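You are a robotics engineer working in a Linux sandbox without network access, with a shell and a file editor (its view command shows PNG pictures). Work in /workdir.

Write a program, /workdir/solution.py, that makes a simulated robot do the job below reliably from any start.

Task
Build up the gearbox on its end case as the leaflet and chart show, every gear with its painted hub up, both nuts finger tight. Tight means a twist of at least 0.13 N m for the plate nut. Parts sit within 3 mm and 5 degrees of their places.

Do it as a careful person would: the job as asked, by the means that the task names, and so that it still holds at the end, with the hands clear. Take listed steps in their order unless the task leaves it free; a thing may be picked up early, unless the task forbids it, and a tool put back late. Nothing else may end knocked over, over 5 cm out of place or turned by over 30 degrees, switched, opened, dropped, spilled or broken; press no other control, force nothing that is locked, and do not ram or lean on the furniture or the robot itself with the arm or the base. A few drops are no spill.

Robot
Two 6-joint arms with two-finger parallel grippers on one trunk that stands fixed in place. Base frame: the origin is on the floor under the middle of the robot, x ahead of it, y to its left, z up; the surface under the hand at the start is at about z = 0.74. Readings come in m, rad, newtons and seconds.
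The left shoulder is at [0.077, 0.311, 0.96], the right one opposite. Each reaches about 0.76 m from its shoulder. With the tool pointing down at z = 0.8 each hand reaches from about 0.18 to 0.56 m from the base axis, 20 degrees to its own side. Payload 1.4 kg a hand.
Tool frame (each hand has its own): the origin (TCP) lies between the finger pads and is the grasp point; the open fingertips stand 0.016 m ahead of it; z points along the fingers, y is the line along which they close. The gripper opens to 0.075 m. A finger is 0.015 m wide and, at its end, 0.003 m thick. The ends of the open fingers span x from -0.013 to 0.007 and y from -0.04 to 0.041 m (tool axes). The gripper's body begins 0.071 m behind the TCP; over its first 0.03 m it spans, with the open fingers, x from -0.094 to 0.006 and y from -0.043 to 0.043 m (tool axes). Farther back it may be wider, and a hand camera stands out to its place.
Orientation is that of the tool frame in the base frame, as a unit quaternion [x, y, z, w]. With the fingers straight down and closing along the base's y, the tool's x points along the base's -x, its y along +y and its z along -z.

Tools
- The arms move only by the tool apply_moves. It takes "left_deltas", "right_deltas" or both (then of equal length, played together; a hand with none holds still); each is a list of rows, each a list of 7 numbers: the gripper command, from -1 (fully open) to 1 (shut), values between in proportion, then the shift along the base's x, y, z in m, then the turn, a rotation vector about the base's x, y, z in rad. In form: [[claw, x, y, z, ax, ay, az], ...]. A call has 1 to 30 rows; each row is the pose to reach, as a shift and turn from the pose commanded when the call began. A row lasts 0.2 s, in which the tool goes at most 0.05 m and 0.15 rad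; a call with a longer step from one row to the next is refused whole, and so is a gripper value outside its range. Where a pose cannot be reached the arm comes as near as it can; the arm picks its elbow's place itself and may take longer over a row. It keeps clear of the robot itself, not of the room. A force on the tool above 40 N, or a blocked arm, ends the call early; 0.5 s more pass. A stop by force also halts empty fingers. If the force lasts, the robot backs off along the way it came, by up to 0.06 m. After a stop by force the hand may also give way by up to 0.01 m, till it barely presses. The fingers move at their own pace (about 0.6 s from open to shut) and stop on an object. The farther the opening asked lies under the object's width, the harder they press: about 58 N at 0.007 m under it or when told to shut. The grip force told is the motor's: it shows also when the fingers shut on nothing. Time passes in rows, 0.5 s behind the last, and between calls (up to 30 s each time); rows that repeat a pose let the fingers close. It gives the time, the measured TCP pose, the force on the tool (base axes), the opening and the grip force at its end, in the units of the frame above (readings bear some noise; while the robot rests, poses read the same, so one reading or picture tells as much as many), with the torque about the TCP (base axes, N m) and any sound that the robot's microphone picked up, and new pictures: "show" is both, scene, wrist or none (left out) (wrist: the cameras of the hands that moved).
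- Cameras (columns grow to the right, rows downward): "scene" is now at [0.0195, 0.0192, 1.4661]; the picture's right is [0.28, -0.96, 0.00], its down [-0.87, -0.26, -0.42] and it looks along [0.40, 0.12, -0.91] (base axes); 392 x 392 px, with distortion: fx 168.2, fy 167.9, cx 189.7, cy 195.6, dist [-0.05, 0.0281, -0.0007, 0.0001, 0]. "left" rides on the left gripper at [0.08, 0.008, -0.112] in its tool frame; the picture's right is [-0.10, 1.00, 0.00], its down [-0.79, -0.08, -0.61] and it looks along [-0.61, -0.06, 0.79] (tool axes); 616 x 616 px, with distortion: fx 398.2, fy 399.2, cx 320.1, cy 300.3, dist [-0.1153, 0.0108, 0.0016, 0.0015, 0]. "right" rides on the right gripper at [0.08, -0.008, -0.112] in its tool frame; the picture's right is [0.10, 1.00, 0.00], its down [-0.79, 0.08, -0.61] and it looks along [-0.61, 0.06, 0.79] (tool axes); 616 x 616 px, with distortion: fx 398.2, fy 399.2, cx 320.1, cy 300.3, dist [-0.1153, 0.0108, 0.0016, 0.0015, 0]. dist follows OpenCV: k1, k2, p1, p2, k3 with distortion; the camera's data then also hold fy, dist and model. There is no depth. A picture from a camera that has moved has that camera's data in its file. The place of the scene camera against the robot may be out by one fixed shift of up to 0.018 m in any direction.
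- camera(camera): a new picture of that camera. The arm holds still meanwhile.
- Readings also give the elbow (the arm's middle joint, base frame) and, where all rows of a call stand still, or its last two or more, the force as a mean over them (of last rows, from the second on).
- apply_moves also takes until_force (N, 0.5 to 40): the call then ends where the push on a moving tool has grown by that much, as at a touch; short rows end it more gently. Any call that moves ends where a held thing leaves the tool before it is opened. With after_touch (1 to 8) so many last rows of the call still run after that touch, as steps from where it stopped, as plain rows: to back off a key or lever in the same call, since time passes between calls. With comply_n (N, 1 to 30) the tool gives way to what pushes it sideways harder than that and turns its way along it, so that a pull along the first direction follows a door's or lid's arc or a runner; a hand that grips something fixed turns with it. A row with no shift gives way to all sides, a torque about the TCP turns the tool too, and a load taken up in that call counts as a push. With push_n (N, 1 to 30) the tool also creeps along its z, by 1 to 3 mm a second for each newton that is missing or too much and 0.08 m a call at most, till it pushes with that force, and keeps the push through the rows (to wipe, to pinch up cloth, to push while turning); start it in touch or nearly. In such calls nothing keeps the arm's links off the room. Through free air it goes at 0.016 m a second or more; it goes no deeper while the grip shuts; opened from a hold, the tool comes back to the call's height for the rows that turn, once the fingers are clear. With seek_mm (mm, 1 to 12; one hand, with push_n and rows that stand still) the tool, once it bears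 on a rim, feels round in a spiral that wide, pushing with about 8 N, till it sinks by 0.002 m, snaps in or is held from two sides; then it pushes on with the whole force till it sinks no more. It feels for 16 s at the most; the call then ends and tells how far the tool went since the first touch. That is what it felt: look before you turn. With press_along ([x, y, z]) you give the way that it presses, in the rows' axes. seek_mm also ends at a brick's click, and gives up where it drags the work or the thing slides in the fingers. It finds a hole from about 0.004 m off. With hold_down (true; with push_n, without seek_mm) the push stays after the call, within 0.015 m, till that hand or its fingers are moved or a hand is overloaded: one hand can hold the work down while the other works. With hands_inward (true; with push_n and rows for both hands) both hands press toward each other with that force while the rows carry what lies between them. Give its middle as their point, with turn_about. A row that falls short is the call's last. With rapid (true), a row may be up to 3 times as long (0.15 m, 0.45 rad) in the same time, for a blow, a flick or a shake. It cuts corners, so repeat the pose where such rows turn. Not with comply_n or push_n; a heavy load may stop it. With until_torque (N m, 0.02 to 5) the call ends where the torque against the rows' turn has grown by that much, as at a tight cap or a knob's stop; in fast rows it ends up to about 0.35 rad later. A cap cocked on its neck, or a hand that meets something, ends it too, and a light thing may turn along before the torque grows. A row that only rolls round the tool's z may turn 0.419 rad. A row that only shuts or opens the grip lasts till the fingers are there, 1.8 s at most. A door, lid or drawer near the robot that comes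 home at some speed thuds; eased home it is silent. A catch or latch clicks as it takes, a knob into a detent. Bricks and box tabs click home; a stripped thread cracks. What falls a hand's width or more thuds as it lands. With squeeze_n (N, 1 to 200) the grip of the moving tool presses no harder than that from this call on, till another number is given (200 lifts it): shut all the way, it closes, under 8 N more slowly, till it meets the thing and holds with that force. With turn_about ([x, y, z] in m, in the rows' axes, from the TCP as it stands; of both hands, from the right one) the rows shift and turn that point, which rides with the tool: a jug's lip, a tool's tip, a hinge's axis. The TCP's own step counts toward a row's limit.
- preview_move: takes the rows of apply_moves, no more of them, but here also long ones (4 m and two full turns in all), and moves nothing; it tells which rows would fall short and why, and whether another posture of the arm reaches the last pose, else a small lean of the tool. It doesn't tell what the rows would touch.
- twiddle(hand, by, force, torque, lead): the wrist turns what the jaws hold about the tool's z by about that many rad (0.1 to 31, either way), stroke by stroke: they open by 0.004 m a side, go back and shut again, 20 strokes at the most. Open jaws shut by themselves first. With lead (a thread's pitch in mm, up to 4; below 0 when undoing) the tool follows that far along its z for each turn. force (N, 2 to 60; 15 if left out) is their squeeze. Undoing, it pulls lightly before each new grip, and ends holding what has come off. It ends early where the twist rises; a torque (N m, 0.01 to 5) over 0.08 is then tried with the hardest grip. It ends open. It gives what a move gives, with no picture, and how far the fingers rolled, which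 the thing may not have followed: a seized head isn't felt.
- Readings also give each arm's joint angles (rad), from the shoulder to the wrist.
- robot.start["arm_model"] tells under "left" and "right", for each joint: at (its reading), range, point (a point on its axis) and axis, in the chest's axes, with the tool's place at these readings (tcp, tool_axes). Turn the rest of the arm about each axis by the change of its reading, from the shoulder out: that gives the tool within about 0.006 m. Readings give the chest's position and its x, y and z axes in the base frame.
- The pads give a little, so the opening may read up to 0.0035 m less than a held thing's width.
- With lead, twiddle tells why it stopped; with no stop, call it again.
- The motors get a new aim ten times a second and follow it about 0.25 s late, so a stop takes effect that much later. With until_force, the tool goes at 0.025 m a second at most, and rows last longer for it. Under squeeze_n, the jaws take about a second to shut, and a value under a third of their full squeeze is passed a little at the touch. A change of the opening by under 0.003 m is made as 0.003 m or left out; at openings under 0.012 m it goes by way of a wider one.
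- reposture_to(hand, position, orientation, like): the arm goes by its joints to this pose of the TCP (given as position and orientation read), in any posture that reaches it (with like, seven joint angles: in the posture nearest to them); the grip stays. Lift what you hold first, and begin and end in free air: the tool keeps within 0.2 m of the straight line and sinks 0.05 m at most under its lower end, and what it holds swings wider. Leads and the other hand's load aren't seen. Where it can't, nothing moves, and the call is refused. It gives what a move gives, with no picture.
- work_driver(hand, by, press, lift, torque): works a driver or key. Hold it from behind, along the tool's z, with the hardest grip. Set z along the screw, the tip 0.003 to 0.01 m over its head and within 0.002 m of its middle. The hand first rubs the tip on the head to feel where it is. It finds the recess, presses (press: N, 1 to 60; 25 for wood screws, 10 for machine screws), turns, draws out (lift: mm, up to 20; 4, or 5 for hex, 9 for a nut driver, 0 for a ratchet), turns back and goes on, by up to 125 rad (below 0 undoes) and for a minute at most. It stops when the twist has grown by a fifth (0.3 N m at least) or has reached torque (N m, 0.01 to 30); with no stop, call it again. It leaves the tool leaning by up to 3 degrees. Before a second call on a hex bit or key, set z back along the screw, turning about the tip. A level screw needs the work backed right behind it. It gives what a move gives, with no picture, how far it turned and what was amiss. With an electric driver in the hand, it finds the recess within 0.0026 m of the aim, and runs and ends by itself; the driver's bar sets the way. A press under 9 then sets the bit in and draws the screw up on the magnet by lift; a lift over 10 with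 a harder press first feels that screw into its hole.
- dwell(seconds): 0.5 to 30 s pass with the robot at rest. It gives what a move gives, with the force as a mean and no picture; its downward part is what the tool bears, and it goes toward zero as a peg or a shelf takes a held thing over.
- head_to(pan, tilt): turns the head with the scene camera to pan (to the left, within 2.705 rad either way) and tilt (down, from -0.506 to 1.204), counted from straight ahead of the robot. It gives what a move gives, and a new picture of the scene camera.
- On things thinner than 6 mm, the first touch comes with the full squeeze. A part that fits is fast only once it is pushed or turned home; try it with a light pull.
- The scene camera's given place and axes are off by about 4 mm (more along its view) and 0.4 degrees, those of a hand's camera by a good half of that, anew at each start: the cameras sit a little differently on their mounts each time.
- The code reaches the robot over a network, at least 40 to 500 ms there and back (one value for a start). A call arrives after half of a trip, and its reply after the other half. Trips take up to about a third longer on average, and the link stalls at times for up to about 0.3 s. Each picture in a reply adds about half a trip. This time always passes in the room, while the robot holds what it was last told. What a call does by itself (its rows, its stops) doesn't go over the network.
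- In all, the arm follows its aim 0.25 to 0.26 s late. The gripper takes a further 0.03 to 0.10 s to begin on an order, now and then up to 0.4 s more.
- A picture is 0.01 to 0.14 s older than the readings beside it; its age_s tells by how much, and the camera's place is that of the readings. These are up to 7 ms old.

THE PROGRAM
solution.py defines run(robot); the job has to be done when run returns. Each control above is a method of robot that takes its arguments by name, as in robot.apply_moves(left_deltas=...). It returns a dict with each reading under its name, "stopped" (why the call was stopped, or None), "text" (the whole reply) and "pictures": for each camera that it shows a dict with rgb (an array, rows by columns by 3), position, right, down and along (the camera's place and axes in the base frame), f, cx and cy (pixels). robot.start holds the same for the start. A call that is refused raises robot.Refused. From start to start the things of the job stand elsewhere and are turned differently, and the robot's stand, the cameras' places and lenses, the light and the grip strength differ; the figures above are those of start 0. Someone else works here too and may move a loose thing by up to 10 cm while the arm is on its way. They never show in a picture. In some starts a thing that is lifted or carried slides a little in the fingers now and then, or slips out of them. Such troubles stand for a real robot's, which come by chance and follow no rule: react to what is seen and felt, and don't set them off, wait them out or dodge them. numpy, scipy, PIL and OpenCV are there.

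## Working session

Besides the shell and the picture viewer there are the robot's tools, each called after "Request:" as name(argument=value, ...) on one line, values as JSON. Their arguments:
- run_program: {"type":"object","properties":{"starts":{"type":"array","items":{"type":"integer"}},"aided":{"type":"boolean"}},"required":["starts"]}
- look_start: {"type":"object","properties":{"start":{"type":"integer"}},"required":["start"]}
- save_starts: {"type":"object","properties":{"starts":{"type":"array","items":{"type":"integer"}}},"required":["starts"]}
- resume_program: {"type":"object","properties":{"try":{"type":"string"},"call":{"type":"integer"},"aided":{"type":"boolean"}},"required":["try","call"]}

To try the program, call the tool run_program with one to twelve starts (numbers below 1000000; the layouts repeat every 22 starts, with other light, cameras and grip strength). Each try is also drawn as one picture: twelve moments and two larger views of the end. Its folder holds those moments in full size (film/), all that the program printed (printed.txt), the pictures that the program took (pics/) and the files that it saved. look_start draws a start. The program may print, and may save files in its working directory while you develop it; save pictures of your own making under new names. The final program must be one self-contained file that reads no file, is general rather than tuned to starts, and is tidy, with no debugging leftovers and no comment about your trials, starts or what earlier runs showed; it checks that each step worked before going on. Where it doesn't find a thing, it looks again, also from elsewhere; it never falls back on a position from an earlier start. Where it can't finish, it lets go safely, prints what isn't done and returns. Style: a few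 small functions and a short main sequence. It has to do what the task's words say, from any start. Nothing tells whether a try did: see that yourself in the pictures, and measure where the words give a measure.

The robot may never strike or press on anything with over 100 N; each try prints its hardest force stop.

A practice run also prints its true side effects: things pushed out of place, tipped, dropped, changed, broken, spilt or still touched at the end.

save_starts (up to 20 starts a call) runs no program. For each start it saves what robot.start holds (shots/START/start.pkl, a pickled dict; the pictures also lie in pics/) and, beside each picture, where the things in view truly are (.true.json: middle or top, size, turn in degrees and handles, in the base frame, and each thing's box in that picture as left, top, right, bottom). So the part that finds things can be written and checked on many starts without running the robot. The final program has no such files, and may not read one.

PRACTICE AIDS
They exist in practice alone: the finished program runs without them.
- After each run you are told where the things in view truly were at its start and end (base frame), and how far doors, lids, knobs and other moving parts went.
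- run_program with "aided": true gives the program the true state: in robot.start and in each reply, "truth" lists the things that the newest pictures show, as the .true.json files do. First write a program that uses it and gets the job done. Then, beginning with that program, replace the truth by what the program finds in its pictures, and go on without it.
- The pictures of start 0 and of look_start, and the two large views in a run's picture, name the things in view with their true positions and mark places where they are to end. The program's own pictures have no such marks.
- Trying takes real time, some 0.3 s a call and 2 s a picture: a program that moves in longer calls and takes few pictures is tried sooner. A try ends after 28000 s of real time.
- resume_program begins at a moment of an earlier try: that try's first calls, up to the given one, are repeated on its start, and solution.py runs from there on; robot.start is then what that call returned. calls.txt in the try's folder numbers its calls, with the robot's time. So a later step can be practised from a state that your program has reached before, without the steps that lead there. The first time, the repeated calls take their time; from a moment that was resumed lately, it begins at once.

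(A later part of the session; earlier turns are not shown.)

View /workdir/pics/scenes0.png

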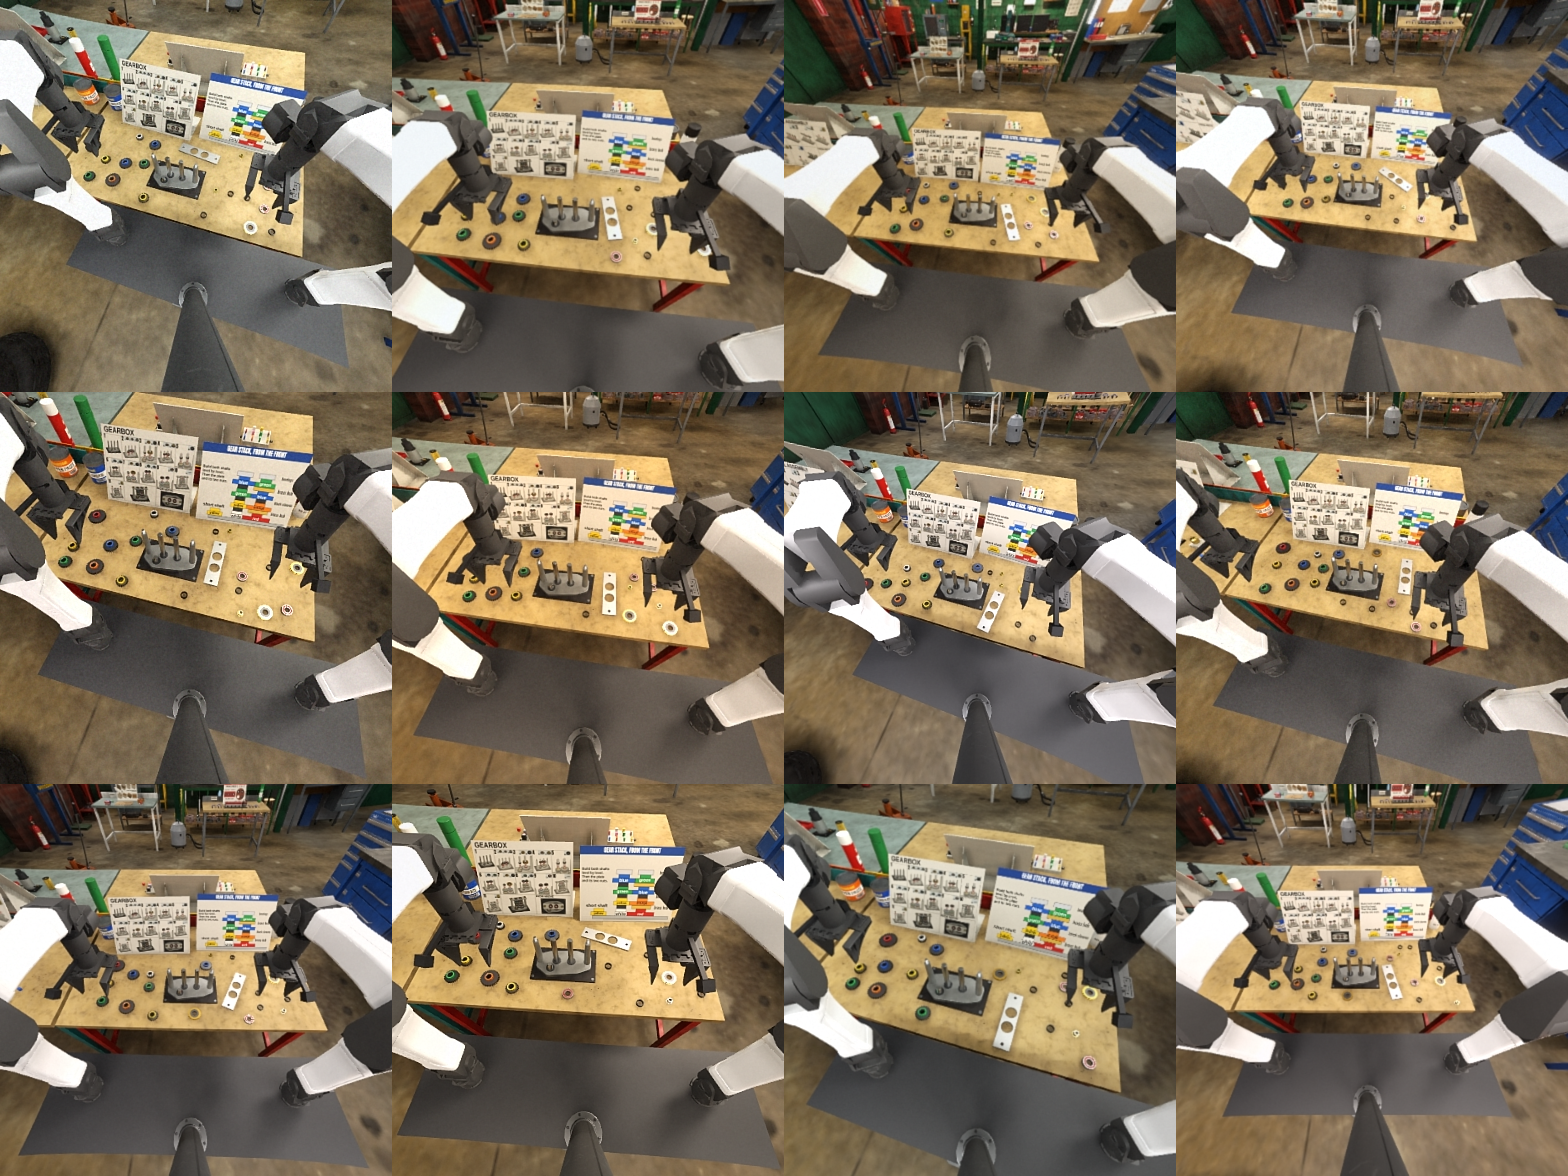

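View /workdir/pics/s0.png

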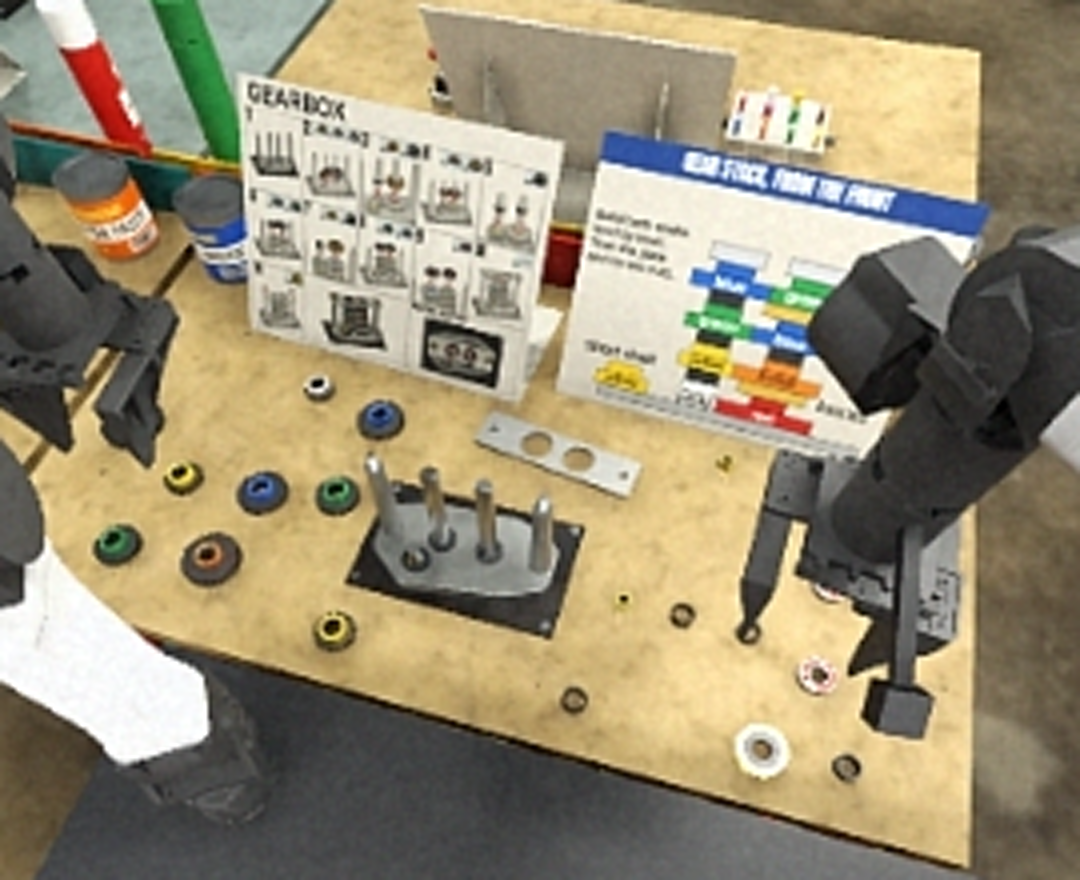

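```bash
cd /workdir; python3 -c "
import json,pickle
for i in range(20):
    T={}
    for c in ['scene','left','right']:
        for t in json.load(open(f'shots/{i}/pics/000_{c}.true.json'))['things']:
            T[(t['name'],tuple(t['centre']))]=t
    d=pickle.load(open(f'shots/{i}/start.pkl','rb'))
    print(i,d['left_position'],d['right_position'],d['head pan, tilt'], d['chest position'])
    print('   ',' | '.join(f\"{k[0].replace(' tooth gear','')} {k[1][0]:.3f},{k[1][1]:.3f},{k[1][2]:.3f}\" for k in sorted(T)))
names={}
for i in range(20):
    for t in json.load(open(f'shots/{i}/pics/000_scene.true.json'))['things']:
        names.setdefault(t['name'],set()).add(tuple(t['size']))
print(names)
"
```

```text
0 [0.2598, 0.4553, 1.0293] [0.2499, -0.1099, 1.03] [0.284, 1.141] [0.0, 0.0, 0.9601]
    eighteen 0.593,0.490,0.750 | forty 0.469,0.716,0.750 | sealed bearing 0.361,-0.214,0.746 | spacer sleeve 0.258,0.039,0.745 | spacer sleeve 0.268,-0.258,0.745 | spacer sleeve 0.394,-0.133,0.745 | spacer sleeve 0.394,-0.055,0.745 | synchro hub 0.260,-0.166,0.745 | synchro hub 0.575,-0.232,0.745 | thirty-five 0.306,0.508,0.750 | thirty-one 0.413,0.490,0.750 | thirty-one 0.566,0.388,0.750 | twenty-seven 0.291,0.631,0.750 | twenty-seven 0.436,0.395,0.750 | twenty-three 0.260,0.324,0.750 | twenty-three 0.406,0.601,0.750
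1 [0.3058, 0.3005, 1.0269] [0.2739, -0.1899, 1.0297] [0.105, 0.883] [-0.0002, 0.0001, 0.96]
    bearing plate 0.537,-0.067,0.745 | forty 0.624,0.552,0.750 | sealed bearing 0.358,-0.088,0.746 | spacer sleeve 0.376,-0.207,0.745 | spacer sleeve 0.569,-0.254,0.745 | spacer sleeve 0.594,-0.148,0.745 | spacer sleeve 0.714,-0.192,0.745 | synchro hub 0.424,-0.426,0.745 | synchro hub 0.494,-0.241,0.745 | thirty-five 0.373,0.400,0.750 | thirty-one 0.479,0.413,0.750 | thirty-one 0.592,0.335,0.750 | twenty-seven 0.387,0.526,0.750 | twenty-seven 0.500,0.327,0.750 | twenty-three 0.369,0.268,0.750 | twenty-three 0.475,0.555,0.750
2 [0.306, 0.2996, 1.0258] [0.3091, -0.2496, 1.0294] [0.113, 0.897] [0.0001, -0.0, 0.96]
    eighteen 0.667,0.381,0.750 | forty 0.604,0.468,0.750 | sealed bearing 0.409,-0.352,0.746 | sealed bearing 0.450,-0.230,0.746 | spacer sleeve 0.341,-0.051,0.745 | spacer sleeve 0.351,-0.268,0.745 | spacer sleeve 0.472,-0.351,0.745 | synchro hub 0.543,-0.334,0.745 | synchro hub 0.633,-0.268,0.745 | thirty-five 0.394,0.353,0.750 | thirty-one 0.556,0.362,0.750 | thirty-one 0.687,0.209,0.750 | twenty-seven 0.357,0.456,0.750 | twenty-seven 0.578,0.244,0.750 | twenty-three 0.365,0.173,0.750 | twenty-three 0.479,0.456,0.750
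3 [0.3066, 0.3004, 1.0309] [0.2915, -0.1714, 1.0321] [0.122, 1.009] [0.0001, 0.0002, 0.9599]
    eighteen 0.677,0.279,0.750 | forty 0.609,0.517,0.750 | sealed bearing 0.381,-0.226,0.746 | spacer sleeve 0.355,-0.383,0.745 | spacer sleeve 0.356,-0.102,0.745 | spacer sleeve 0.358,0.043,0.745 | spacer sleeve 0.496,-0.074,0.745 | synchro hub 0.529,-0.370,0.745 | synchro hub 0.531,-0.258,0.745 | thirty-five 0.401,0.377,0.750 | thirty-one 0.558,0.402,0.750 | thirty-one 0.692,0.157,0.750 | twenty-seven 0.384,0.479,0.750 | twenty-seven 0.569,0.303,0.750 | twenty-three 0.434,0.281,0.750 | twenty-three 0.499,0.561,0.750
4 [0.2766, 0.4466, 1.0268] [0.2987, -0.1542, 1.0282] [0.251, 1.134] [0.0, 0.0002, 0.9599]
    eighteen 0.670,0.360,0.750 | forty 0.593,0.623,0.750 | sealed bearing 0.342,-0.280,0.746 | spacer sleeve 0.306,0.113,0.745 | spacer sleeve 0.378,-0.090,0.745 | spacer sleeve 0.517,-0.200,0.745 | spacer sleeve 0.645,0.056,0.745 | synchro hub 0.314,-0.201,0.745 | synchro hub 0.542,-0.314,0.745 | thirty-five 0.334,0.507,0.750 | thirty-one 0.451,0.489,0.750 | thirty-one 0.594,0.247,0.750 | twenty-seven 0.324,0.642,0.750 | twenty-seven 0.501,0.388,0.750 | twenty-three 0.300,0.371,0.750 | twenty-three 0.403,0.645,0.750
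5 [0.3061, 0.3008, 1.0249] [0.2948, -0.1546, 1.0291] [0.134, 0.995] [0.0, -0.0, 0.9601]
    forty 0.592,0.655,0.750 | sealed bearing 0.543,-0.233,0.746 | sealed bearing 0.588,-0.151,0.746 | spacer sleeve 0.371,0.046,0.745 | spacer sleeve 0.414,-0.368,0.745 | spacer sleeve 0.705,-0.311,0.745 | spacer sleeve 0.709,-0.200,0.745 | synchro hub 0.358,-0.293,0.745 | synchro hub 0.389,-0.131,0.745 | thirty-five 0.411,0.460,0.750 | thirty-one 0.600,0.445,0.750 | thirty-one 0.673,0.335,0.750 | twenty-seven 0.381,0.562,0.750 | twenty-seven 0.544,0.362,0.750 | twenty-three 0.412,0.355,0.750 | twenty-three 0.472,0.578,0.750
6 [0.2631, 0.463, 1.0271] [0.2571, -0.0977, 1.0285] [0.293, 1.042] [-0.0001, -0.0001, 0.9599]
    eighteen 0.442,0.552,0.750 | forty 0.282,0.720,0.750 | sealed bearing 0.481,-0.174,0.746 | spacer sleeve 0.259,-0.168,0.745 | spacer sleeve 0.303,-0.096,0.745 | spacer sleeve 0.550,0.098,0.745 | spacer sleeve 0.612,-0.127,0.745 | synchro hub 0.492,-0.094,0.745 | synchro hub 0.567,-0.283,0.745 | thirty-five 0.255,0.498,0.750 | thirty-one 0.530,0.396,0.750 | thirty-one 0.560,0.174,0.750 | twenty-seven 0.322,0.613,0.750 | twenty-seven 0.421,0.430,0.750 | twenty-three 0.272,0.348,0.750 | twenty-three 0.357,0.512,0.750
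7 [0.2587, 0.4671, 1.0268] [0.2461, -0.1189, 1.0294] [0.22, 1.009] [0.0001, -0.0002, 0.9598]
    eighteen 0.625,0.402,0.750 | forty 0.633,0.612,0.750 | sealed bearing 0.330,-0.144,0.746 | sealed bearing 0.422,-0.027,0.746 | spacer sleeve 0.354,-0.218,0.745 | spacer sleeve 0.373,0.053,0.745 | spacer sleeve 0.378,0.188,0.745 | spacer sleeve 0.396,-0.125,0.745 | synchro hub 0.711,0.093,0.745 | thirty-five 0.417,0.458,0.750 | thirty-one 0.544,0.448,0.750 | thirty-one 0.653,0.292,0.750 | twenty-seven 0.366,0.575,0.750 | twenty-seven 0.543,0.341,0.750 | twenty-three 0.447,0.350,0.750 | twenty-three 0.512,0.587,0.750
8 [0.3059, 0.2998, 1.0266] [0.31, -0.2431, 1.0299] [0.024, 0.949] [-0.0001, 0.0001, 0.9601]
    eighteen 0.582,0.220,0.750 | forty 0.644,0.413,0.750 | sealed bearing 0.344,-0.251,0.746 | spacer sleeve 0.405,-0.315,0.745 | spacer sleeve 0.449,-0.456,0.745 | spacer sleeve 0.482,-0.321,0.745 | spacer sleeve 0.717,-0.224,0.745 | synchro hub 0.368,-0.011,0.745 | synchro hub 0.569,-0.420,0.745 | thirty-five 0.397,0.303,0.750 | thirty-one 0.583,0.311,0.750 | thirty-one 0.653,-0.072,0.750 | twenty-seven 0.421,0.426,0.750 | twenty-seven 0.507,0.215,0.750 | twenty-three 0.355,0.176,0.750 | twenty-three 0.524,0.423,0.750
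9 [0.3056, 0.3018, 1.0258] [0.2816, -0.1769, 1.0297] [0.061, 1.054] [0.0, 0.0, 0.96]
    eighteen 0.688,0.424,0.750 | forty 0.620,0.515,0.750 | sealed bearing 0.367,0.082,0.746 | spacer sleeve 0.347,-0.185,0.745 | spacer sleeve 0.400,-0.423,0.745 | spacer sleeve 0.502,-0.068,0.745 | spacer sleeve 0.569,-0.231,0.745 | synchro hub 0.463,-0.307,0.745 | synchro hub 0.651,-0.283,0.745 | thirty-five 0.415,0.394,0.750 | thirty-one 0.635,0.342,0.750 | thirty-one 0.647,0.180,0.750 | twenty-seven 0.412,0.550,0.750 | twenty-seven 0.540,0.341,0.750 | twenty-three 0.378,0.297,0.750 | twenty-three 0.488,0.517,0.750
10 [0.2664, 0.4573, 1.0299] [0.2977, -0.158, 1.0317] [0.283, 1.011] [0.0001, -0.0003, 0.9599]
    eighteen 0.607,0.442,0.750 | forty 0.559,0.589,0.750 | sealed bearing 0.529,-0.196,0.746 | spacer sleeve 0.344,-0.159,0.745 | spacer sleeve 0.463,-0.215,0.745 | spacer sleeve 0.484,-0.079,0.745 | spacer sleeve 0.587,-0.194,0.745 | synchro hub 0.519,0.062,0.745 | synchro hub 0.531,-0.292,0.745 | thirty-five 0.310,0.502,0.750 | thirty-one 0.423,0.529,0.750 | thirty-one 0.568,0.356,0.750 | twenty-seven 0.273,0.292,0.750 | twenty-seven 0.310,0.613,0.750 | twenty-three 0.384,0.624,0.750 | twenty-three 0.417,0.401,0.750
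11 [0.3062, 0.2999, 1.0256] [0.3202, -0.2291, 1.0283] [0.009, 1.016] [0.0002, 0.0001, 0.96]
    eighteen 0.688,0.265,0.750 | forty 0.587,0.542,0.750 | sealed bearing 0.626,-0.139,0.746 | spacer sleeve 0.356,-0.265,0.745 | spacer sleeve 0.554,-0.418,0.745 | spacer sleeve 0.717,-0.272,0.745 | spacer sleeve 0.718,-0.210,0.745 | synchro hub 0.380,0.099,0.745 | synchro hub 0.467,-0.399,0.745 | thirty-five 0.447,0.371,0.750 | thirty-one 0.596,0.258,0.750 | thirty-one 0.668,0.087,0.750 | twenty-seven 0.440,0.495,0.750 | twenty-seven 0.484,0.276,0.750 | twenty-three 0.377,0.277,0.750 | twenty-three 0.542,0.388,0.750
12 [0.2694, 0.4554, 1.0264] [0.296, -0.1614, 1.0315] [0.147, 0.883] [-0.0001, -0.0001, 0.96]
    eighteen 0.677,0.440,0.750 | forty 0.600,0.575,0.750 | sealed bearing 0.446,-0.226,0.746 | sealed bearing 0.526,-0.036,0.746 | spacer sleeve 0.340,0.027,0.745 | spacer sleeve 0.356,-0.313,0.745 | spacer sleeve 0.489,-0.348,0.745 | synchro hub 0.397,-0.037,0.745 | synchro hub 0.599,-0.182,0.745 | thirty-five 0.386,0.425,0.750 | thirty-one 0.513,0.457,0.750 | thirty-one 0.658,0.302,0.750 | twenty-seven 0.415,0.596,0.750 | twenty-seven 0.509,0.367,0.750 | twenty-three 0.390,0.318,0.750 | twenty-three 0.498,0.594,0.750
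13 [0.2868, 0.1718, 1.0297] [0.3969, -0.3045, 0.8838] [0.276, 0.97] [0.0001, -0.0001, 0.9599]
    eighteen 0.597,0.535,0.750 | forty 0.666,0.660,0.750 | sealed bearing 0.446,-0.208,0.746 | spacer sleeve 0.386,-0.181,0.745 | spacer sleeve 0.388,-0.125,0.745 | spacer sleeve 0.553,-0.184,0.745 | spacer sleeve 0.587,-0.241,0.745 | synchro hub 0.509,-0.084,0.745 | synchro hub 0.628,0.141,0.745 | thirty-five 0.386,0.498,0.750 | thirty-one 0.509,0.511,0.750 | thirty-one 0.637,0.287,0.750 | twenty-seven 0.364,0.615,0.750 | twenty-seven 0.541,0.424,0.750 | twenty-three 0.351,0.324,0.750 | twenty-three 0.466,0.604,0.750
14 [0.3061, 0.3013, 1.0275] [0.2432, -0.1206, 1.0298] [0.122, 0.993] [-0.0001, -0.0002, 0.9599]
    eighteen 0.714,0.285,0.750 | forty 0.642,0.503,0.750 | sealed bearing 0.528,-0.440,0.746 | spacer sleeve 0.345,-0.107,0.745 | spacer sleeve 0.357,0.096,0.745 | spacer sleeve 0.434,-0.136,0.745 | spacer sleeve 0.617,-0.018,0.745 | synchro hub 0.353,0.002,0.745 | synchro hub 0.641,-0.197,0.745 | thirty-five 0.392,0.398,0.750 | thirty-one 0.493,0.397,0.750 | thirty-one 0.664,0.141,0.750 | twenty-seven 0.441,0.498,0.750 | twenty-seven 0.550,0.308,0.750 | twenty-three 0.382,0.280,0.750 | twenty-three 0.513,0.491,0.750
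15 [0.2318, 0.4963, 1.0267] [0.3963, -0.3014, 0.8838] [0.284, 1.108] [0.0, 0.0, 0.96]
    eighteen 0.548,0.486,0.750 | forty 0.526,0.640,0.750 | sealed bearing 0.291,-0.253,0.746 | sealed bearing 0.540,0.079,0.746 | spacer sleeve 0.239,0.190,0.745 | spacer sleeve 0.355,-0.177,0.745 | spacer sleeve 0.618,-0.051,0.745 | synchro hub 0.418,-0.247,0.745 | synchro hub 0.559,0.158,0.745 | thirty-five 0.305,0.519,0.750 | thirty-one 0.421,0.489,0.750 | thirty-one 0.520,0.262,0.750 | twenty-seven 0.288,0.657,0.750 | twenty-seven 0.468,0.383,0.750 | twenty-three 0.271,0.315,0.750 | twenty-three 0.400,0.579,0.750
16 [0.2443, 0.4793, 1.029] [0.3974, -0.3008, 0.8837] [0.279, 1.147] [-0.0, 0.0001, 0.9599]
    eighteen 0.590,0.435,0.750 | forty 0.540,0.696,0.750 | sealed bearing 0.255,-0.242,0.746 | spacer sleeve 0.226,-0.045,0.745 | spacer sleeve 0.382,-0.092,0.745 | spacer sleeve 0.389,-0.283,0.745 | spacer sleeve 0.553,-0.031,0.745 | synchro hub 0.435,-0.189,0.745 | synchro hub 0.616,0.088,0.745 | thirty-five 0.319,0.485,0.750 | thirty-one 0.499,0.503,0.750 | thirty-one 0.540,0.308,0.750 | twenty-seven 0.330,0.616,0.750 | twenty-seven 0.466,0.411,0.750 | twenty-three 0.376,0.407,0.750 | twenty-three 0.415,0.530,0.750
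17 [0.2795, 0.1824, 1.0293] [0.397, -0.3008, 0.8838] [0.23, 1.038] [-0.0001, -0.0, 0.9599]
    eighteen 0.575,0.537,0.750 | forty 0.567,0.678,0.750 | sealed bearing 0.624,-0.065,0.746 | spacer sleeve 0.416,-0.198,0.745 | spacer sleeve 0.560,-0.085,0.745 | spacer sleeve 0.561,-0.303,0.745 | spacer sleeve 0.671,-0.147,0.745 | synchro hub 0.357,-0.117,0.745 | synchro hub 0.465,-0.106,0.745 | thirty-five 0.345,0.484,0.750 | thirty-one 0.587,0.192,0.750 | thirty-one 0.642,0.433,0.750 | twenty-seven 0.353,0.619,0.750 | twenty-seven 0.499,0.451,0.750 | twenty-three 0.298,0.396,0.750 | twenty-three 0.451,0.639,0.750
18 [0.2931, 0.1579, 1.0292] [0.2553, -0.0994, 1.0291] [0.157, 1.033] [0.0, -0.0001, 0.96]
    eighteen 0.590,0.433,0.750 | forty 0.605,0.581,0.750 | sealed bearing 0.654,-0.057,0.746 | spacer sleeve 0.348,-0.048,0.745 | spacer sleeve 0.358,-0.128,0.745 | spacer sleeve 0.543,-0.166,0.745 | spacer sleeve 0.687,0.058,0.745 | synchro hub 0.311,0.085,0.745 | synchro hub 0.404,-0.197,0.745 | thirty-five 0.391,0.439,0.750 | thirty-one 0.493,0.469,0.750 | thirty-one 0.687,0.204,0.750 | twenty-seven 0.376,0.582,0.750 | twenty-seven 0.501,0.384,0.750 | twenty-three 0.392,0.339,0.750 | twenty-three 0.478,0.558,0.750
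19 [0.2447, 0.117, 1.0303] [0.2469, -0.1181, 1.0295] [0.302, 1.124] [-0.0, -0.0, 0.9601]
    eighteen 0.524,0.380,0.750 | sealed bearing 0.330,-0.128,0.746 | sealed bearing 0.350,-0.244,0.746 | spacer sleeve 0.250,-0.267,0.745 | spacer sleeve 0.516,-0.014,0.745 | spacer sleeve 0.523,-0.068,0.745 | spacer sleeve 0.585,-0.336,0.745 | synchro hub 0.566,0.092,0.745 | synchro hub 0.584,-0.175,0.745 | thirty-five 0.291,0.492,0.750 | thirty-one 0.425,0.495,0.750 | thirty-one 0.552,0.307,0.750 | twenty-seven 0.303,0.597,0.750 | twenty-seven 0.439,0.399,0.750 | twenty-three 0.304,0.401,0.750 | twenty-three 0.396,0.602,0.750
{'eighteen tooth gear': {(0.035, 0.035, 0.02)}, 'forty tooth gear': {(0.079, 0.079, 0.02)}, 'twenty-three tooth gear': {(0.045, 0.045, 0.02)}, 'spacer sleeve': {(0.028, 0.028, 0.01)}, 'synchro hub': {(0.056, 0.056, 0.01)}, 'thirty-five tooth gear': {(0.069, 0.069, 0.02)}, 'twenty-seven tooth gear': {(0.053, 0.053, 0.02)}, 'thirty-one tooth gear': {(0.061, 0.061, 0.02)}, 'sealed bearing': {(0.042, 0.042, 0.012)}, 'bearing plate': {(0.216, 0.056, 0.01)}}
```

```bash
cd /workdir; mkdir -p dev; cat > dev/geo.py <<'E'
import numpy as np, cv2, json, pickle
from scipy.spatial.transform import Rotation as Rot
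def K(p): return np.array([[p['f'],0,p['cx']],[0,p['fy'],p['cy']],[0,0,1.]])
def rays(p,uv):
    uv=np.asarray(uv,float).reshape(-1,1,2)
    n=cv2.undistortPointsIter(uv,K(p),np.array(p['dist'],float),None,None,(3,40,1e-9)).reshape(-1,2)
    R=np.array([p['right'],p['down'],p['along']]).T
    return (R@np.c_[n,np.ones(len(n))].T).T
def onplane(p,uv,z):
    d=rays(p,uv); o=np.array(p['position'])
    return o+d*((z-o[2])/d[:,2])[:,None]
def proj(p,X):
    R=np.array([p['right'],p['down'],p['along']])
    c=(np.asarray(X,float).reshape(-1,3)-np.array(p['position']))@R.T
    return cv2.projectPoints(c,np.zeros(3),np.zeros(3),K(p),np.array(p['dist'],float))[0].reshape(-1,2)
def load(path):
    p=json.load(open(path.replace('.png','.json'))); p['rgb']=cv2.imread(path)[:,:,::-1].copy(); return p
E
python3 -c "
import sys; sys.path.insert(0,'dev')
from geo import *
p=load('shots/0/pics/000_scene.png')
print(onplane(p,[(60+250/4,40+330/4),(60+520/4,40+400/4),(60+557/4,40+390/4),(60+860/4,40+455/4),(60+348/4,40+580/4),(60+550/4,40+635/4),(60+583/4,40+527/4),(60+395/4,40+485/4),(60+970/4,40+865/4),(60+160/4,40+640/4)],0.74))
"
cat > solution.py <<'E'
import numpy as np
from scipy.spatial.transform import Rotation as Rot
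DOWN=Rot.from_quat([0,1,0,0])
class Arm:
    def __init__(s,robot,h):
        s.r=robot; s.h=h; s.last=robot.start
        s.p=np.array(robot.start[h+'_position']); s.R=Rot.from_quat(robot.start[h+'_orientation']); s.g=-1
    def go(s,p,R,show='none',**kw):
        d=np.array(p)-s.p; w=(R*s.R.inv()).as_rotvec()
        n=int(max(1,np.ceil(np.linalg.norm(d)/0.04),np.ceil(np.linalg.norm(w)/0.13)))
        rows=[[s.g,*(d*k/n),*(w*k/n)] for k in range(1,n+1)]
        rows+=[rows[-1]]*2
        o=s.r.apply_moves(**{s.h+'_deltas':rows},show=show,**kw)
        s.p=np.array(p); s.R=R; s.last=o
        print('GO',s.h,p,R.as_quat().round(3)); print(o['text'])
        return o
def ori(yaw,pitch): return Rot.from_euler('z',yaw,degrees=True)*Rot.from_euler('y',-pitch,degrees=True)*DOWN
def run(robot):
    L=Arm(robot,'left'); R=Arm(robot,'right')
    L.go([0.50,0.37,1.02],ori(0,55),'wrist')
    L.go([0.58,0.37,1.0],ori(0,65),'wrist')
    L.go([0.62,0.44,1.0],ori(0,65),'wrist')
    L.go([0.62,0.30,1.0],ori(0,65),'wrist')
    L.go([0.62,0.44,0.92],ori(0,65),'wrist')
    L.go([0.62,0.30,0.92],ori(0,65),'wrist')
    L.go([0.42,0.22,1.0],ori(0,20),'wrist')
    L.go([0.36,0.20,0.92],ori(0,45),'wrist')
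    L.go([0.3,0.45,1.03],ori(0,0),'wrist')
    R.go([0.50,-0.03,1.02],ori(0,55),'wrist')
    R.go([0.58,0.0,0.98],ori(0,65),'wrist')
    R.go([0.44,0.17,1.0],ori(30,0),'wrist')
    R.go([0.40,0.03,0.84],ori(0,0),'wrist')
E
```

```text
[[ 0.69174999  0.63854278  0.74      ]
 [ 0.67064163  0.20788952  0.74      ]
 [ 0.70332879  0.16269197  0.74      ]
 [ 0.70998486 -0.26235921  0.74      ]
 [ 0.33525732  0.32985502  0.74      ]
 [ 0.33371373  0.07281328  0.74      ]
 [ 0.49031928  0.07183372  0.74      ]
 [ 0.48447926  0.3248228   0.74      ]
 [ 0.20406959 -0.41403128  0.74      ]
 [ 0.19720303  0.51512921  0.74      ]]
```

Request:
run_program(starts=[0], aided=true)

```text
start 0: the program ran to its end; ended at 29 s after 13 calls; force stops 0; side effects: none; picture: runs/003_start0/film.png
truly, at the start (base frame, m): eighteen tooth gear middle [0.593, 0.49, 0.75], turned -88.0 degrees; forty tooth gear middle [0.469, 0.716, 0.75], turned -24.0 degrees; twenty-three tooth gear middle [0.406, 0.601, 0.75], turned -47.0 degrees; spacer sleeve middle [0.394, -0.055, 0.745], turned -145.0 degrees; synchro hub middle [0.575, -0.232, 0.745], turned -58.0 degrees; twenty-three tooth gear middle [0.26, 0.324, 0.75], turned 103.0 degrees; thirty-five tooth gear middle [0.306, 0.508, 0.75], turned 41.0 degrees; spacer sleeve middle [0.268, -0.258, 0.745], turned 68.0 degrees; spacer sleeve middle [0.394, -0.133, 0.745], turned 134.0 degrees; twenty-seven tooth gear middle [0.291, 0.631, 0.75], turned 57.0 degrees; thirty-one tooth gear middle [0.413, 0.49, 0.75], turned 100.0 degrees; spacer sleeve middle [0.258, 0.039, 0.745], turned 49.0 degrees; synchro hub middle [0.26, -0.166, 0.745], turned -34.0 degrees; thirty-one tooth gear middle [0.566, 0.388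, 0.75], turned 22.0 degrees; twenty-seven tooth gear middle [0.436, 0.395, 0.75], turned 158.0 degrees; sealed bearing middle [0.361, -0.214, 0.746], turned -64.0 degrees
truly, at the end (base frame, m): eighteen tooth gear middle [0.593, 0.49, 0.75], turned -88.0 degrees; forty tooth gear middle [0.469, 0.716, 0.75], turned -24.0 degrees; twenty-three tooth gear middle [0.406, 0.601, 0.75], turned -47.0 degrees; synchro hub middle [0.575, -0.232, 0.745], turned -58.0 degrees; twenty-three tooth gear middle [0.26, 0.324, 0.75], turned 103.0 degrees; thirty-five tooth gear middle [0.306, 0.508, 0.75], turned 41.0 degrees; spacer sleeve middle [0.268, -0.258, 0.745], turned 68.0 degrees; spacer sleeve middle [0.394, -0.133, 0.745], turned 134.0 degrees; twenty-seven tooth gear middle [0.291, 0.631, 0.75], turned 57.0 degrees; thirty-one tooth gear middle [0.413, 0.49, 0.75], turned 100.0 degrees; spacer sleeve middle [0.258, 0.039, 0.745], turned 49.0 degrees; synchro hub middle [0.26, -0.166, 0.745], turned -34.0 degrees; thirty-one tooth gear middle [0.566, 0.388, 0.75], turned 22.0 degrees; twenty-seven tooth gear middle [0.436, 0.395, 0.75], turned 158.0 degrees; sealed bearing middle [0.361, -0.214, 0.746], turned -64.0 degrees; sealed bearing middle [0.483, -0.218, 0.746], turned -106.0 degrees
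tion: [0.5727, -0.0001, 0.9764]
right_orientation: [-0.004, 0.849, 0.004, 0.528]
right_force: [-2.8, -2.1, -0.4]
right_mean force: [-3.16, -2.66, -1.38]
right_ft_torque: [-0.02, 0.03, 0.02]
right_gripper_width: 0.075
right_grip_force: 0.1
right_joint angles: [0.661, 0.625, 0.0, 1.368, 0.131, 2.143, 0.326]
right_elbow: [0.1979, -0.193, 1.174]
right joints allow a turn about the tool's z of: [1.745, -2.269]
chest position: [0.0, 0.0, 0.9601]
chest axes: [[1.0, 0.0, 0.0], [0.0, 1.0, 0.0], [0.0, 0.0, 1.0]]
head pan, tilt: [0.284, 1.141]
GO right [0.44, 0.17, 1.0] [-0.259  0.966  0.     0.   ]
t: 26.2
left_position: [0.299, 0.446, 1.0286]
left_orientation: [-0.004, 1.0, -0.004, 0.006]
left_force: [-3.4, -1.3, -2.0]
left_ft_torque: [0.02, -0.01, 0.02]
left_gripper_width: 0.075
left_grip_force: 0.2
left_joint angles: [-0.485, 0.188, 0.0, 1.421, 1.524, 1.557, -0.476]
left_elbow: [0.1221, 0.3319, 1.219]
right_position: [0.538, 0.0533, 1.0007]
right_orientation: [-0.088, 0.916, 0.004, 0.392]
right_force: [-3.0, -3.7, -0.5]
right_ft_torque: [-0.03, -0.06, 0.04]
right_gripper_width: 0.075
right_grip_force: 0.2
right_joint angles: [0.73, 1.005, 0.0, 0.386, 1.047, 2.005, 0.377]
right_elbow: [0.2409, -0.1381, 1.101]
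right hand out of reach, approached as far as the arm can: row 4 (row 4: the arm can't take that pose from this posture; short by 0.016 m and 0.087 rad)
right joints allow a turn about the tool's z of: [1.571, 0.0]
chest position: [0.0, 0.0, 0.9601]
chest axes: [[1.0, 0.0, 0.0], [0.0, 1.0, 0.0], [0.0, 0.0, 1.0]]
head pan, tilt: [0.284, 1.141]
GO right [0.4, 0.03, 0.84] [0. 1. 0. 0.]
t: 28.6
left_position: [0.299, 0.446, 1.0286]
left_orientation: [-0.004, 1.0, -0.004, 0.006]
left_force: [-2.9, -1.8, -1.2]
left_mean force: [-2.53, -1.6, -2.1]
left_ft_torque: [-0.02, -0.04, 0.02]
left_gripper_width: 0.075
left_grip_force: 0.1
left_joint angles: [-0.485, 0.188, 0.0, 1.421, 1.524, 1.557, -0.476]
left_elbow: [0.1221, 0.3319, 1.219]
right_position: [0.4895, -0.0838, 0.8177]
right_orientation: [0.139, 0.922, -0.103, 0.347]
right_force: [1.5, 2.3, -0.9]
right_mean force: [2.3, 1.93, -0.72]
right_ft_torque: [-0.05, 0.06, 0.06]
right_gripper_width: 0.075
right_grip_force: 0.0
right_joint angles: [0.62, 0.705, 0.0, 1.62, 0.393, 2.201, 0.778]
right_elbow: [0.2159, -0.1888, 1.161]
right joints allow a turn about the tool's z of: [1.222, -2.967]
chest position: [0.0, 0.0, 0.9601]
chest axes: [[1.0, 0.0, 0.0], [0.0, 1.0, 0.0], [0.0, 0.0, 1.0]]
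head pan, tilt: [0.284, 1.141]
```

```bash
cd /workdir; ls runs/003_start0 runs/003_start0/pics; cat runs/003_start0/calls.txt; grep -E "^GO|^t:|reach|_position|allow" runs/003_start0/printed.txt
```

```text
runs/003_start0:
calls.txt
film
film.png
pics
printed.txt
solution.py

runs/003_start0/pics:
000_left.json
000_left.png
000_right.json
000_right.png
000_scene.json
000_scene.png
001_left.json
001_left.png
002_left.json
002_left.png
003_left.json
003_left.png
005_left.json
005_left.png
006_left.json
006_left.png
007_left.json
007_left.png
009_left.json
009_left.png
010_left.json
010_left.png
011_left.json
011_left.png
013_right.json
013_right.png
014_right.json
014_right.png
015_right.json
015_right.png
017_right.json
017_right.png
1 2.6 s apply_moves
2 4.4 s apply_moves
3 6.2 s apply_moves
4 8.2 s apply_moves
5 10.3 s apply_moves
6 12.3 s apply_moves
7 14.9 s apply_moves
8 17.1 s apply_moves
9 19.6 s apply_moves
10 22.4 s apply_moves
11 24.2 s apply_moves
12 26.2 s apply_moves
13 28.6 s apply_moves
GO left [0.5, 0.37, 1.02] [0.    0.887 0.    0.462]
t: 2.6
left_position: [0.4974, 0.3732, 1.0263]
right_position: [0.2499, -0.1098, 1.03]
left joints allow a turn about the tool's z of: [1.92, -2.269]
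GO left [0.58, 0.37, 1.0] [0.    0.843 0.    0.537]
t: 4.4
left_position: [0.5714, 0.3715, 0.9937]
right_position: [0.2499, -0.1098, 1.03]
left joints allow a turn about the tool's z of: [1.92, -2.094]
GO left [0.62, 0.44, 1.0] [0.    0.843 0.    0.537]
t: 6.2
left_position: [0.6165, 0.4397, 1.0038]
right_position: [0.2499, -0.1098, 1.03]
left joints allow a turn about the tool's z of: [1.92, -2.094]
GO left [0.62, 0.3, 1.0] [0.    0.843 0.    0.537]
t: 8.2
left_position: [0.6204, 0.2979, 0.9881]
right_position: [0.2499, -0.1099, 1.03]
left joints allow a turn about the tool's z of: [2.094, -2.094]
GO left [0.62, 0.44, 0.92] [0.    0.843 0.    0.537]
t: 10.3
left_position: [0.6173, 0.4398, 0.9236]
right_position: [0.2499, -0.1098, 1.03]
left joints allow a turn about the tool's z of: [1.92, -2.094]
GO left [0.62, 0.3, 0.92] [0.    0.843 0.    0.537]
t: 12.3
left_position: [0.6199, 0.296, 0.906]
right_position: [0.2499, -0.1098, 1.03]
left joints allow a turn about the tool's z of: [2.094, -2.094]
GO left [0.42, 0.22, 1.0] [0.    0.985 0.    0.174]
t: 14.9
left_position: [0.4209, 0.22, 0.9884]
right_position: [0.2499, -0.1098, 1.03]
left joints allow a turn about the tool's z of: [2.269, -1.92]
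GO left [0.36, 0.2, 0.92] [0.    0.924 0.    0.383]
t: 17.1
left_position: [0.3604, 0.1995, 0.9185]
right_position: [0.2499, -0.1098, 1.03]
left joints allow a turn about the tool's z of: [2.443, -1.745]
GO left [0.3, 0.45, 1.03] [0. 1. 0. 0.]
t: 19.6
left_position: [0.2998, 0.4463, 1.0287]
right_position: [0.2499, -0.1098, 1.03]
left joints allow a turn about the tool's z of: [1.571, -2.618]
GO right [0.5, -0.03, 1.02] [0.    0.887 0.    0.462]
t: 22.4
left_position: [0.2991, 0.446, 1.0286]
right_position: [0.4965, -0.0297, 1.0307]
right joints allow a turn about the tool's z of: [1.571, -2.443]
GO right [0.58, 0.0, 0.98] [0.    0.843 0.    0.537]
t: 24.2
left_position: [0.2991, 0.446, 1.0286]
right_position: [0.5727, -0.0001, 0.9764]
right joints allow a turn about the tool's z of: [1.745, -2.269]
GO right [0.44, 0.17, 1.0] [-0.259  0.966  0.     0.   ]
t: 26.2
left_position: [0.299, 0.446, 1.0286]
right_position: [0.538, 0.0533, 1.0007]
right hand out of reach, approached as far as the arm can: row 4 (row 4: the arm can't take that pose from this posture; short by 0.016 m and 0.087 rad)
right joints allow a turn about the tool's z of: [1.571, 0.0]
GO right [0.4, 0.03, 0.84] [0. 1. 0. 0.]
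t: 28.6
left_position: [0.299, 0.446, 1.0286]
right_position: [0.4895, -0.0838, 0.8177]
right joints allow a turn about the tool's z of: [1.222, -2.967]
```

View /workdir/runs/003_start0/film.png

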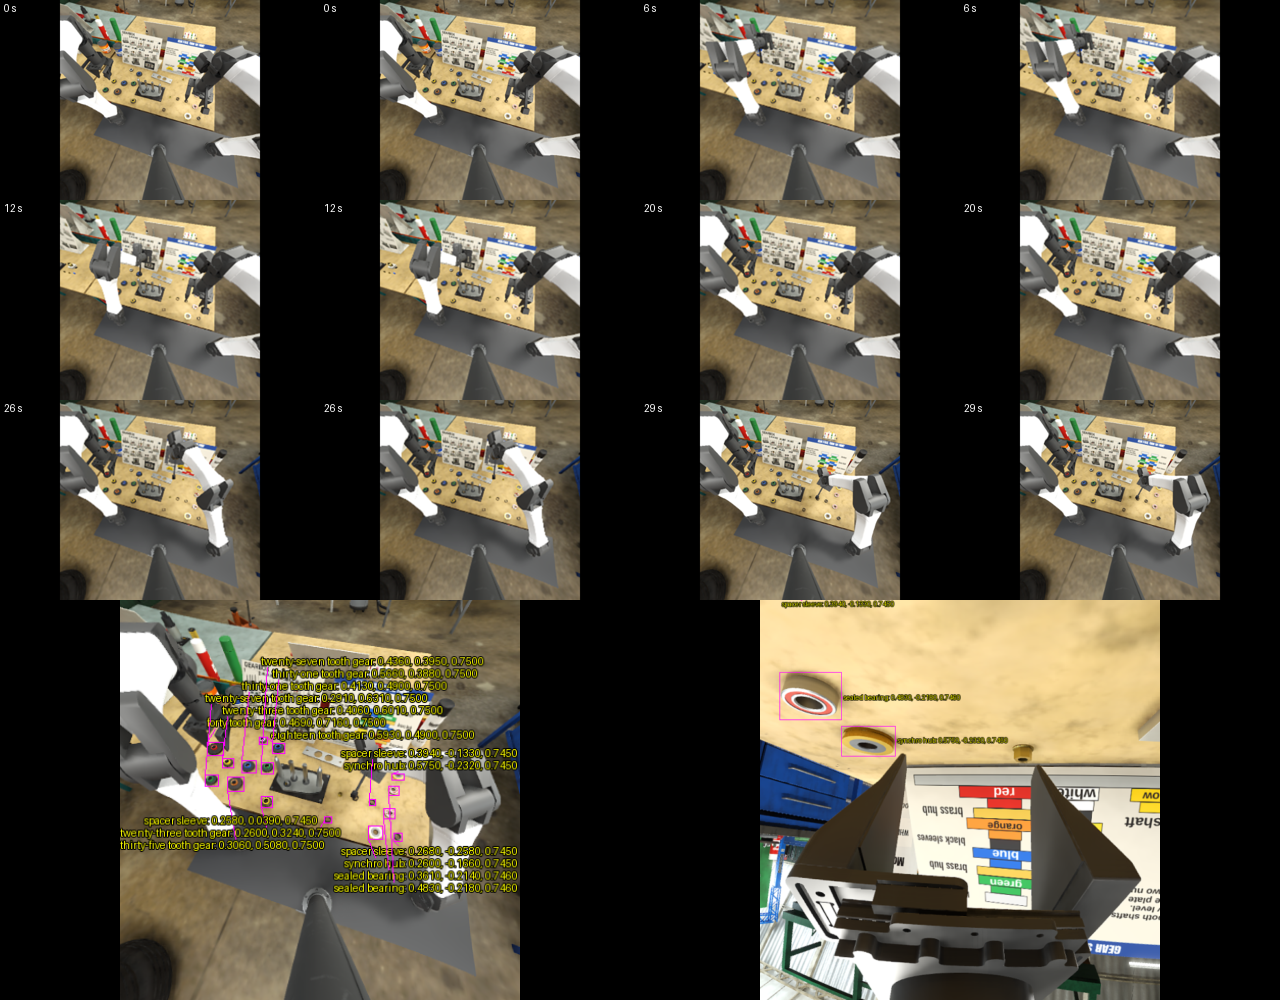

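```bash
cd /workdir; cat > dev/mont.py <<'E'
import sys,cv2,numpy as np,os
# mont.py out cols scale rot files...
out,cols,sc,rot=sys.argv[1],int(sys.argv[2]),float(sys.argv[3]),int(sys.argv[4])
ims=[]
for f in sys.argv[5:]:
    im=cv2.imread(f)
    if rot: im=im[::-1,::-1].copy()
    im=cv2.resize(im,(int(616*sc),int(616*sc)),interpolation=cv2.INTER_CUBIC if sc>1 else cv2.INTER_AREA)
    cv2.putText(im,os.path.basename(f)[:-4],(3,14),0,0.5,(0,0,255),1)
    ims.append(im)
while len(ims)%cols: ims.append(ims[0]*0)
cv2.imwrite(out,np.vstack([np.hstack(ims[i:i+cols]) for i in range(0,len(ims),cols)]))
E
P=runs/003_start0/pics; python3 dev/mont.py pics/m.png 3 0.85 1 $P/001_left.png $P/002_left.png $P/005_left.png $P/009_left.png $P/010_left.png $P/013_right.png
```

```text
(no output)
```

View /workdir/pics/m.png

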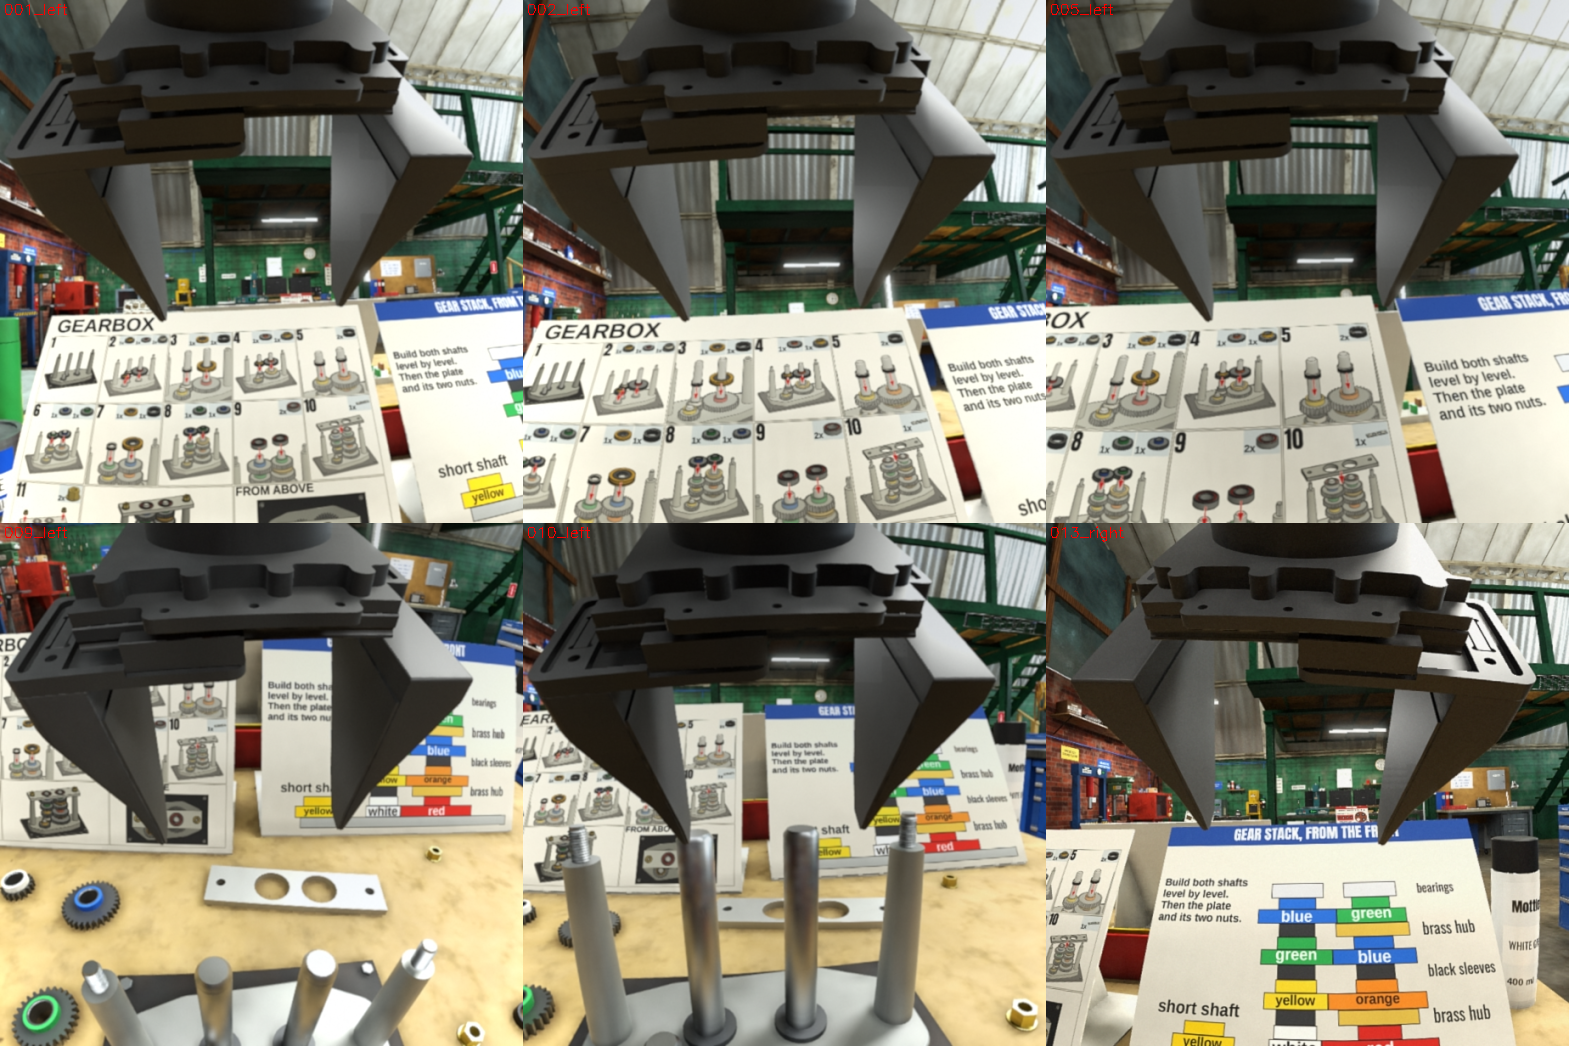

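```bash
cd /workdir; python3 -c "
import cv2,numpy as np
P='runs/003_start0/pics/'
def g(n,y0=330): return cv2.resize(cv2.imread(P+n+'.png')[::-1,::-1][y0:],None,fx=2.4,fy=2.4,interpolation=cv2.INTER_CUBIC)
cv2.imwrite('pics/m.png',np.vstack([g('003_left',340),g('005_left',340)]))
cv2.imwrite('pics/m2.png',np.vstack([g('006_left',300),g('007_left',300)]))
"
```

```text
(no output)
```

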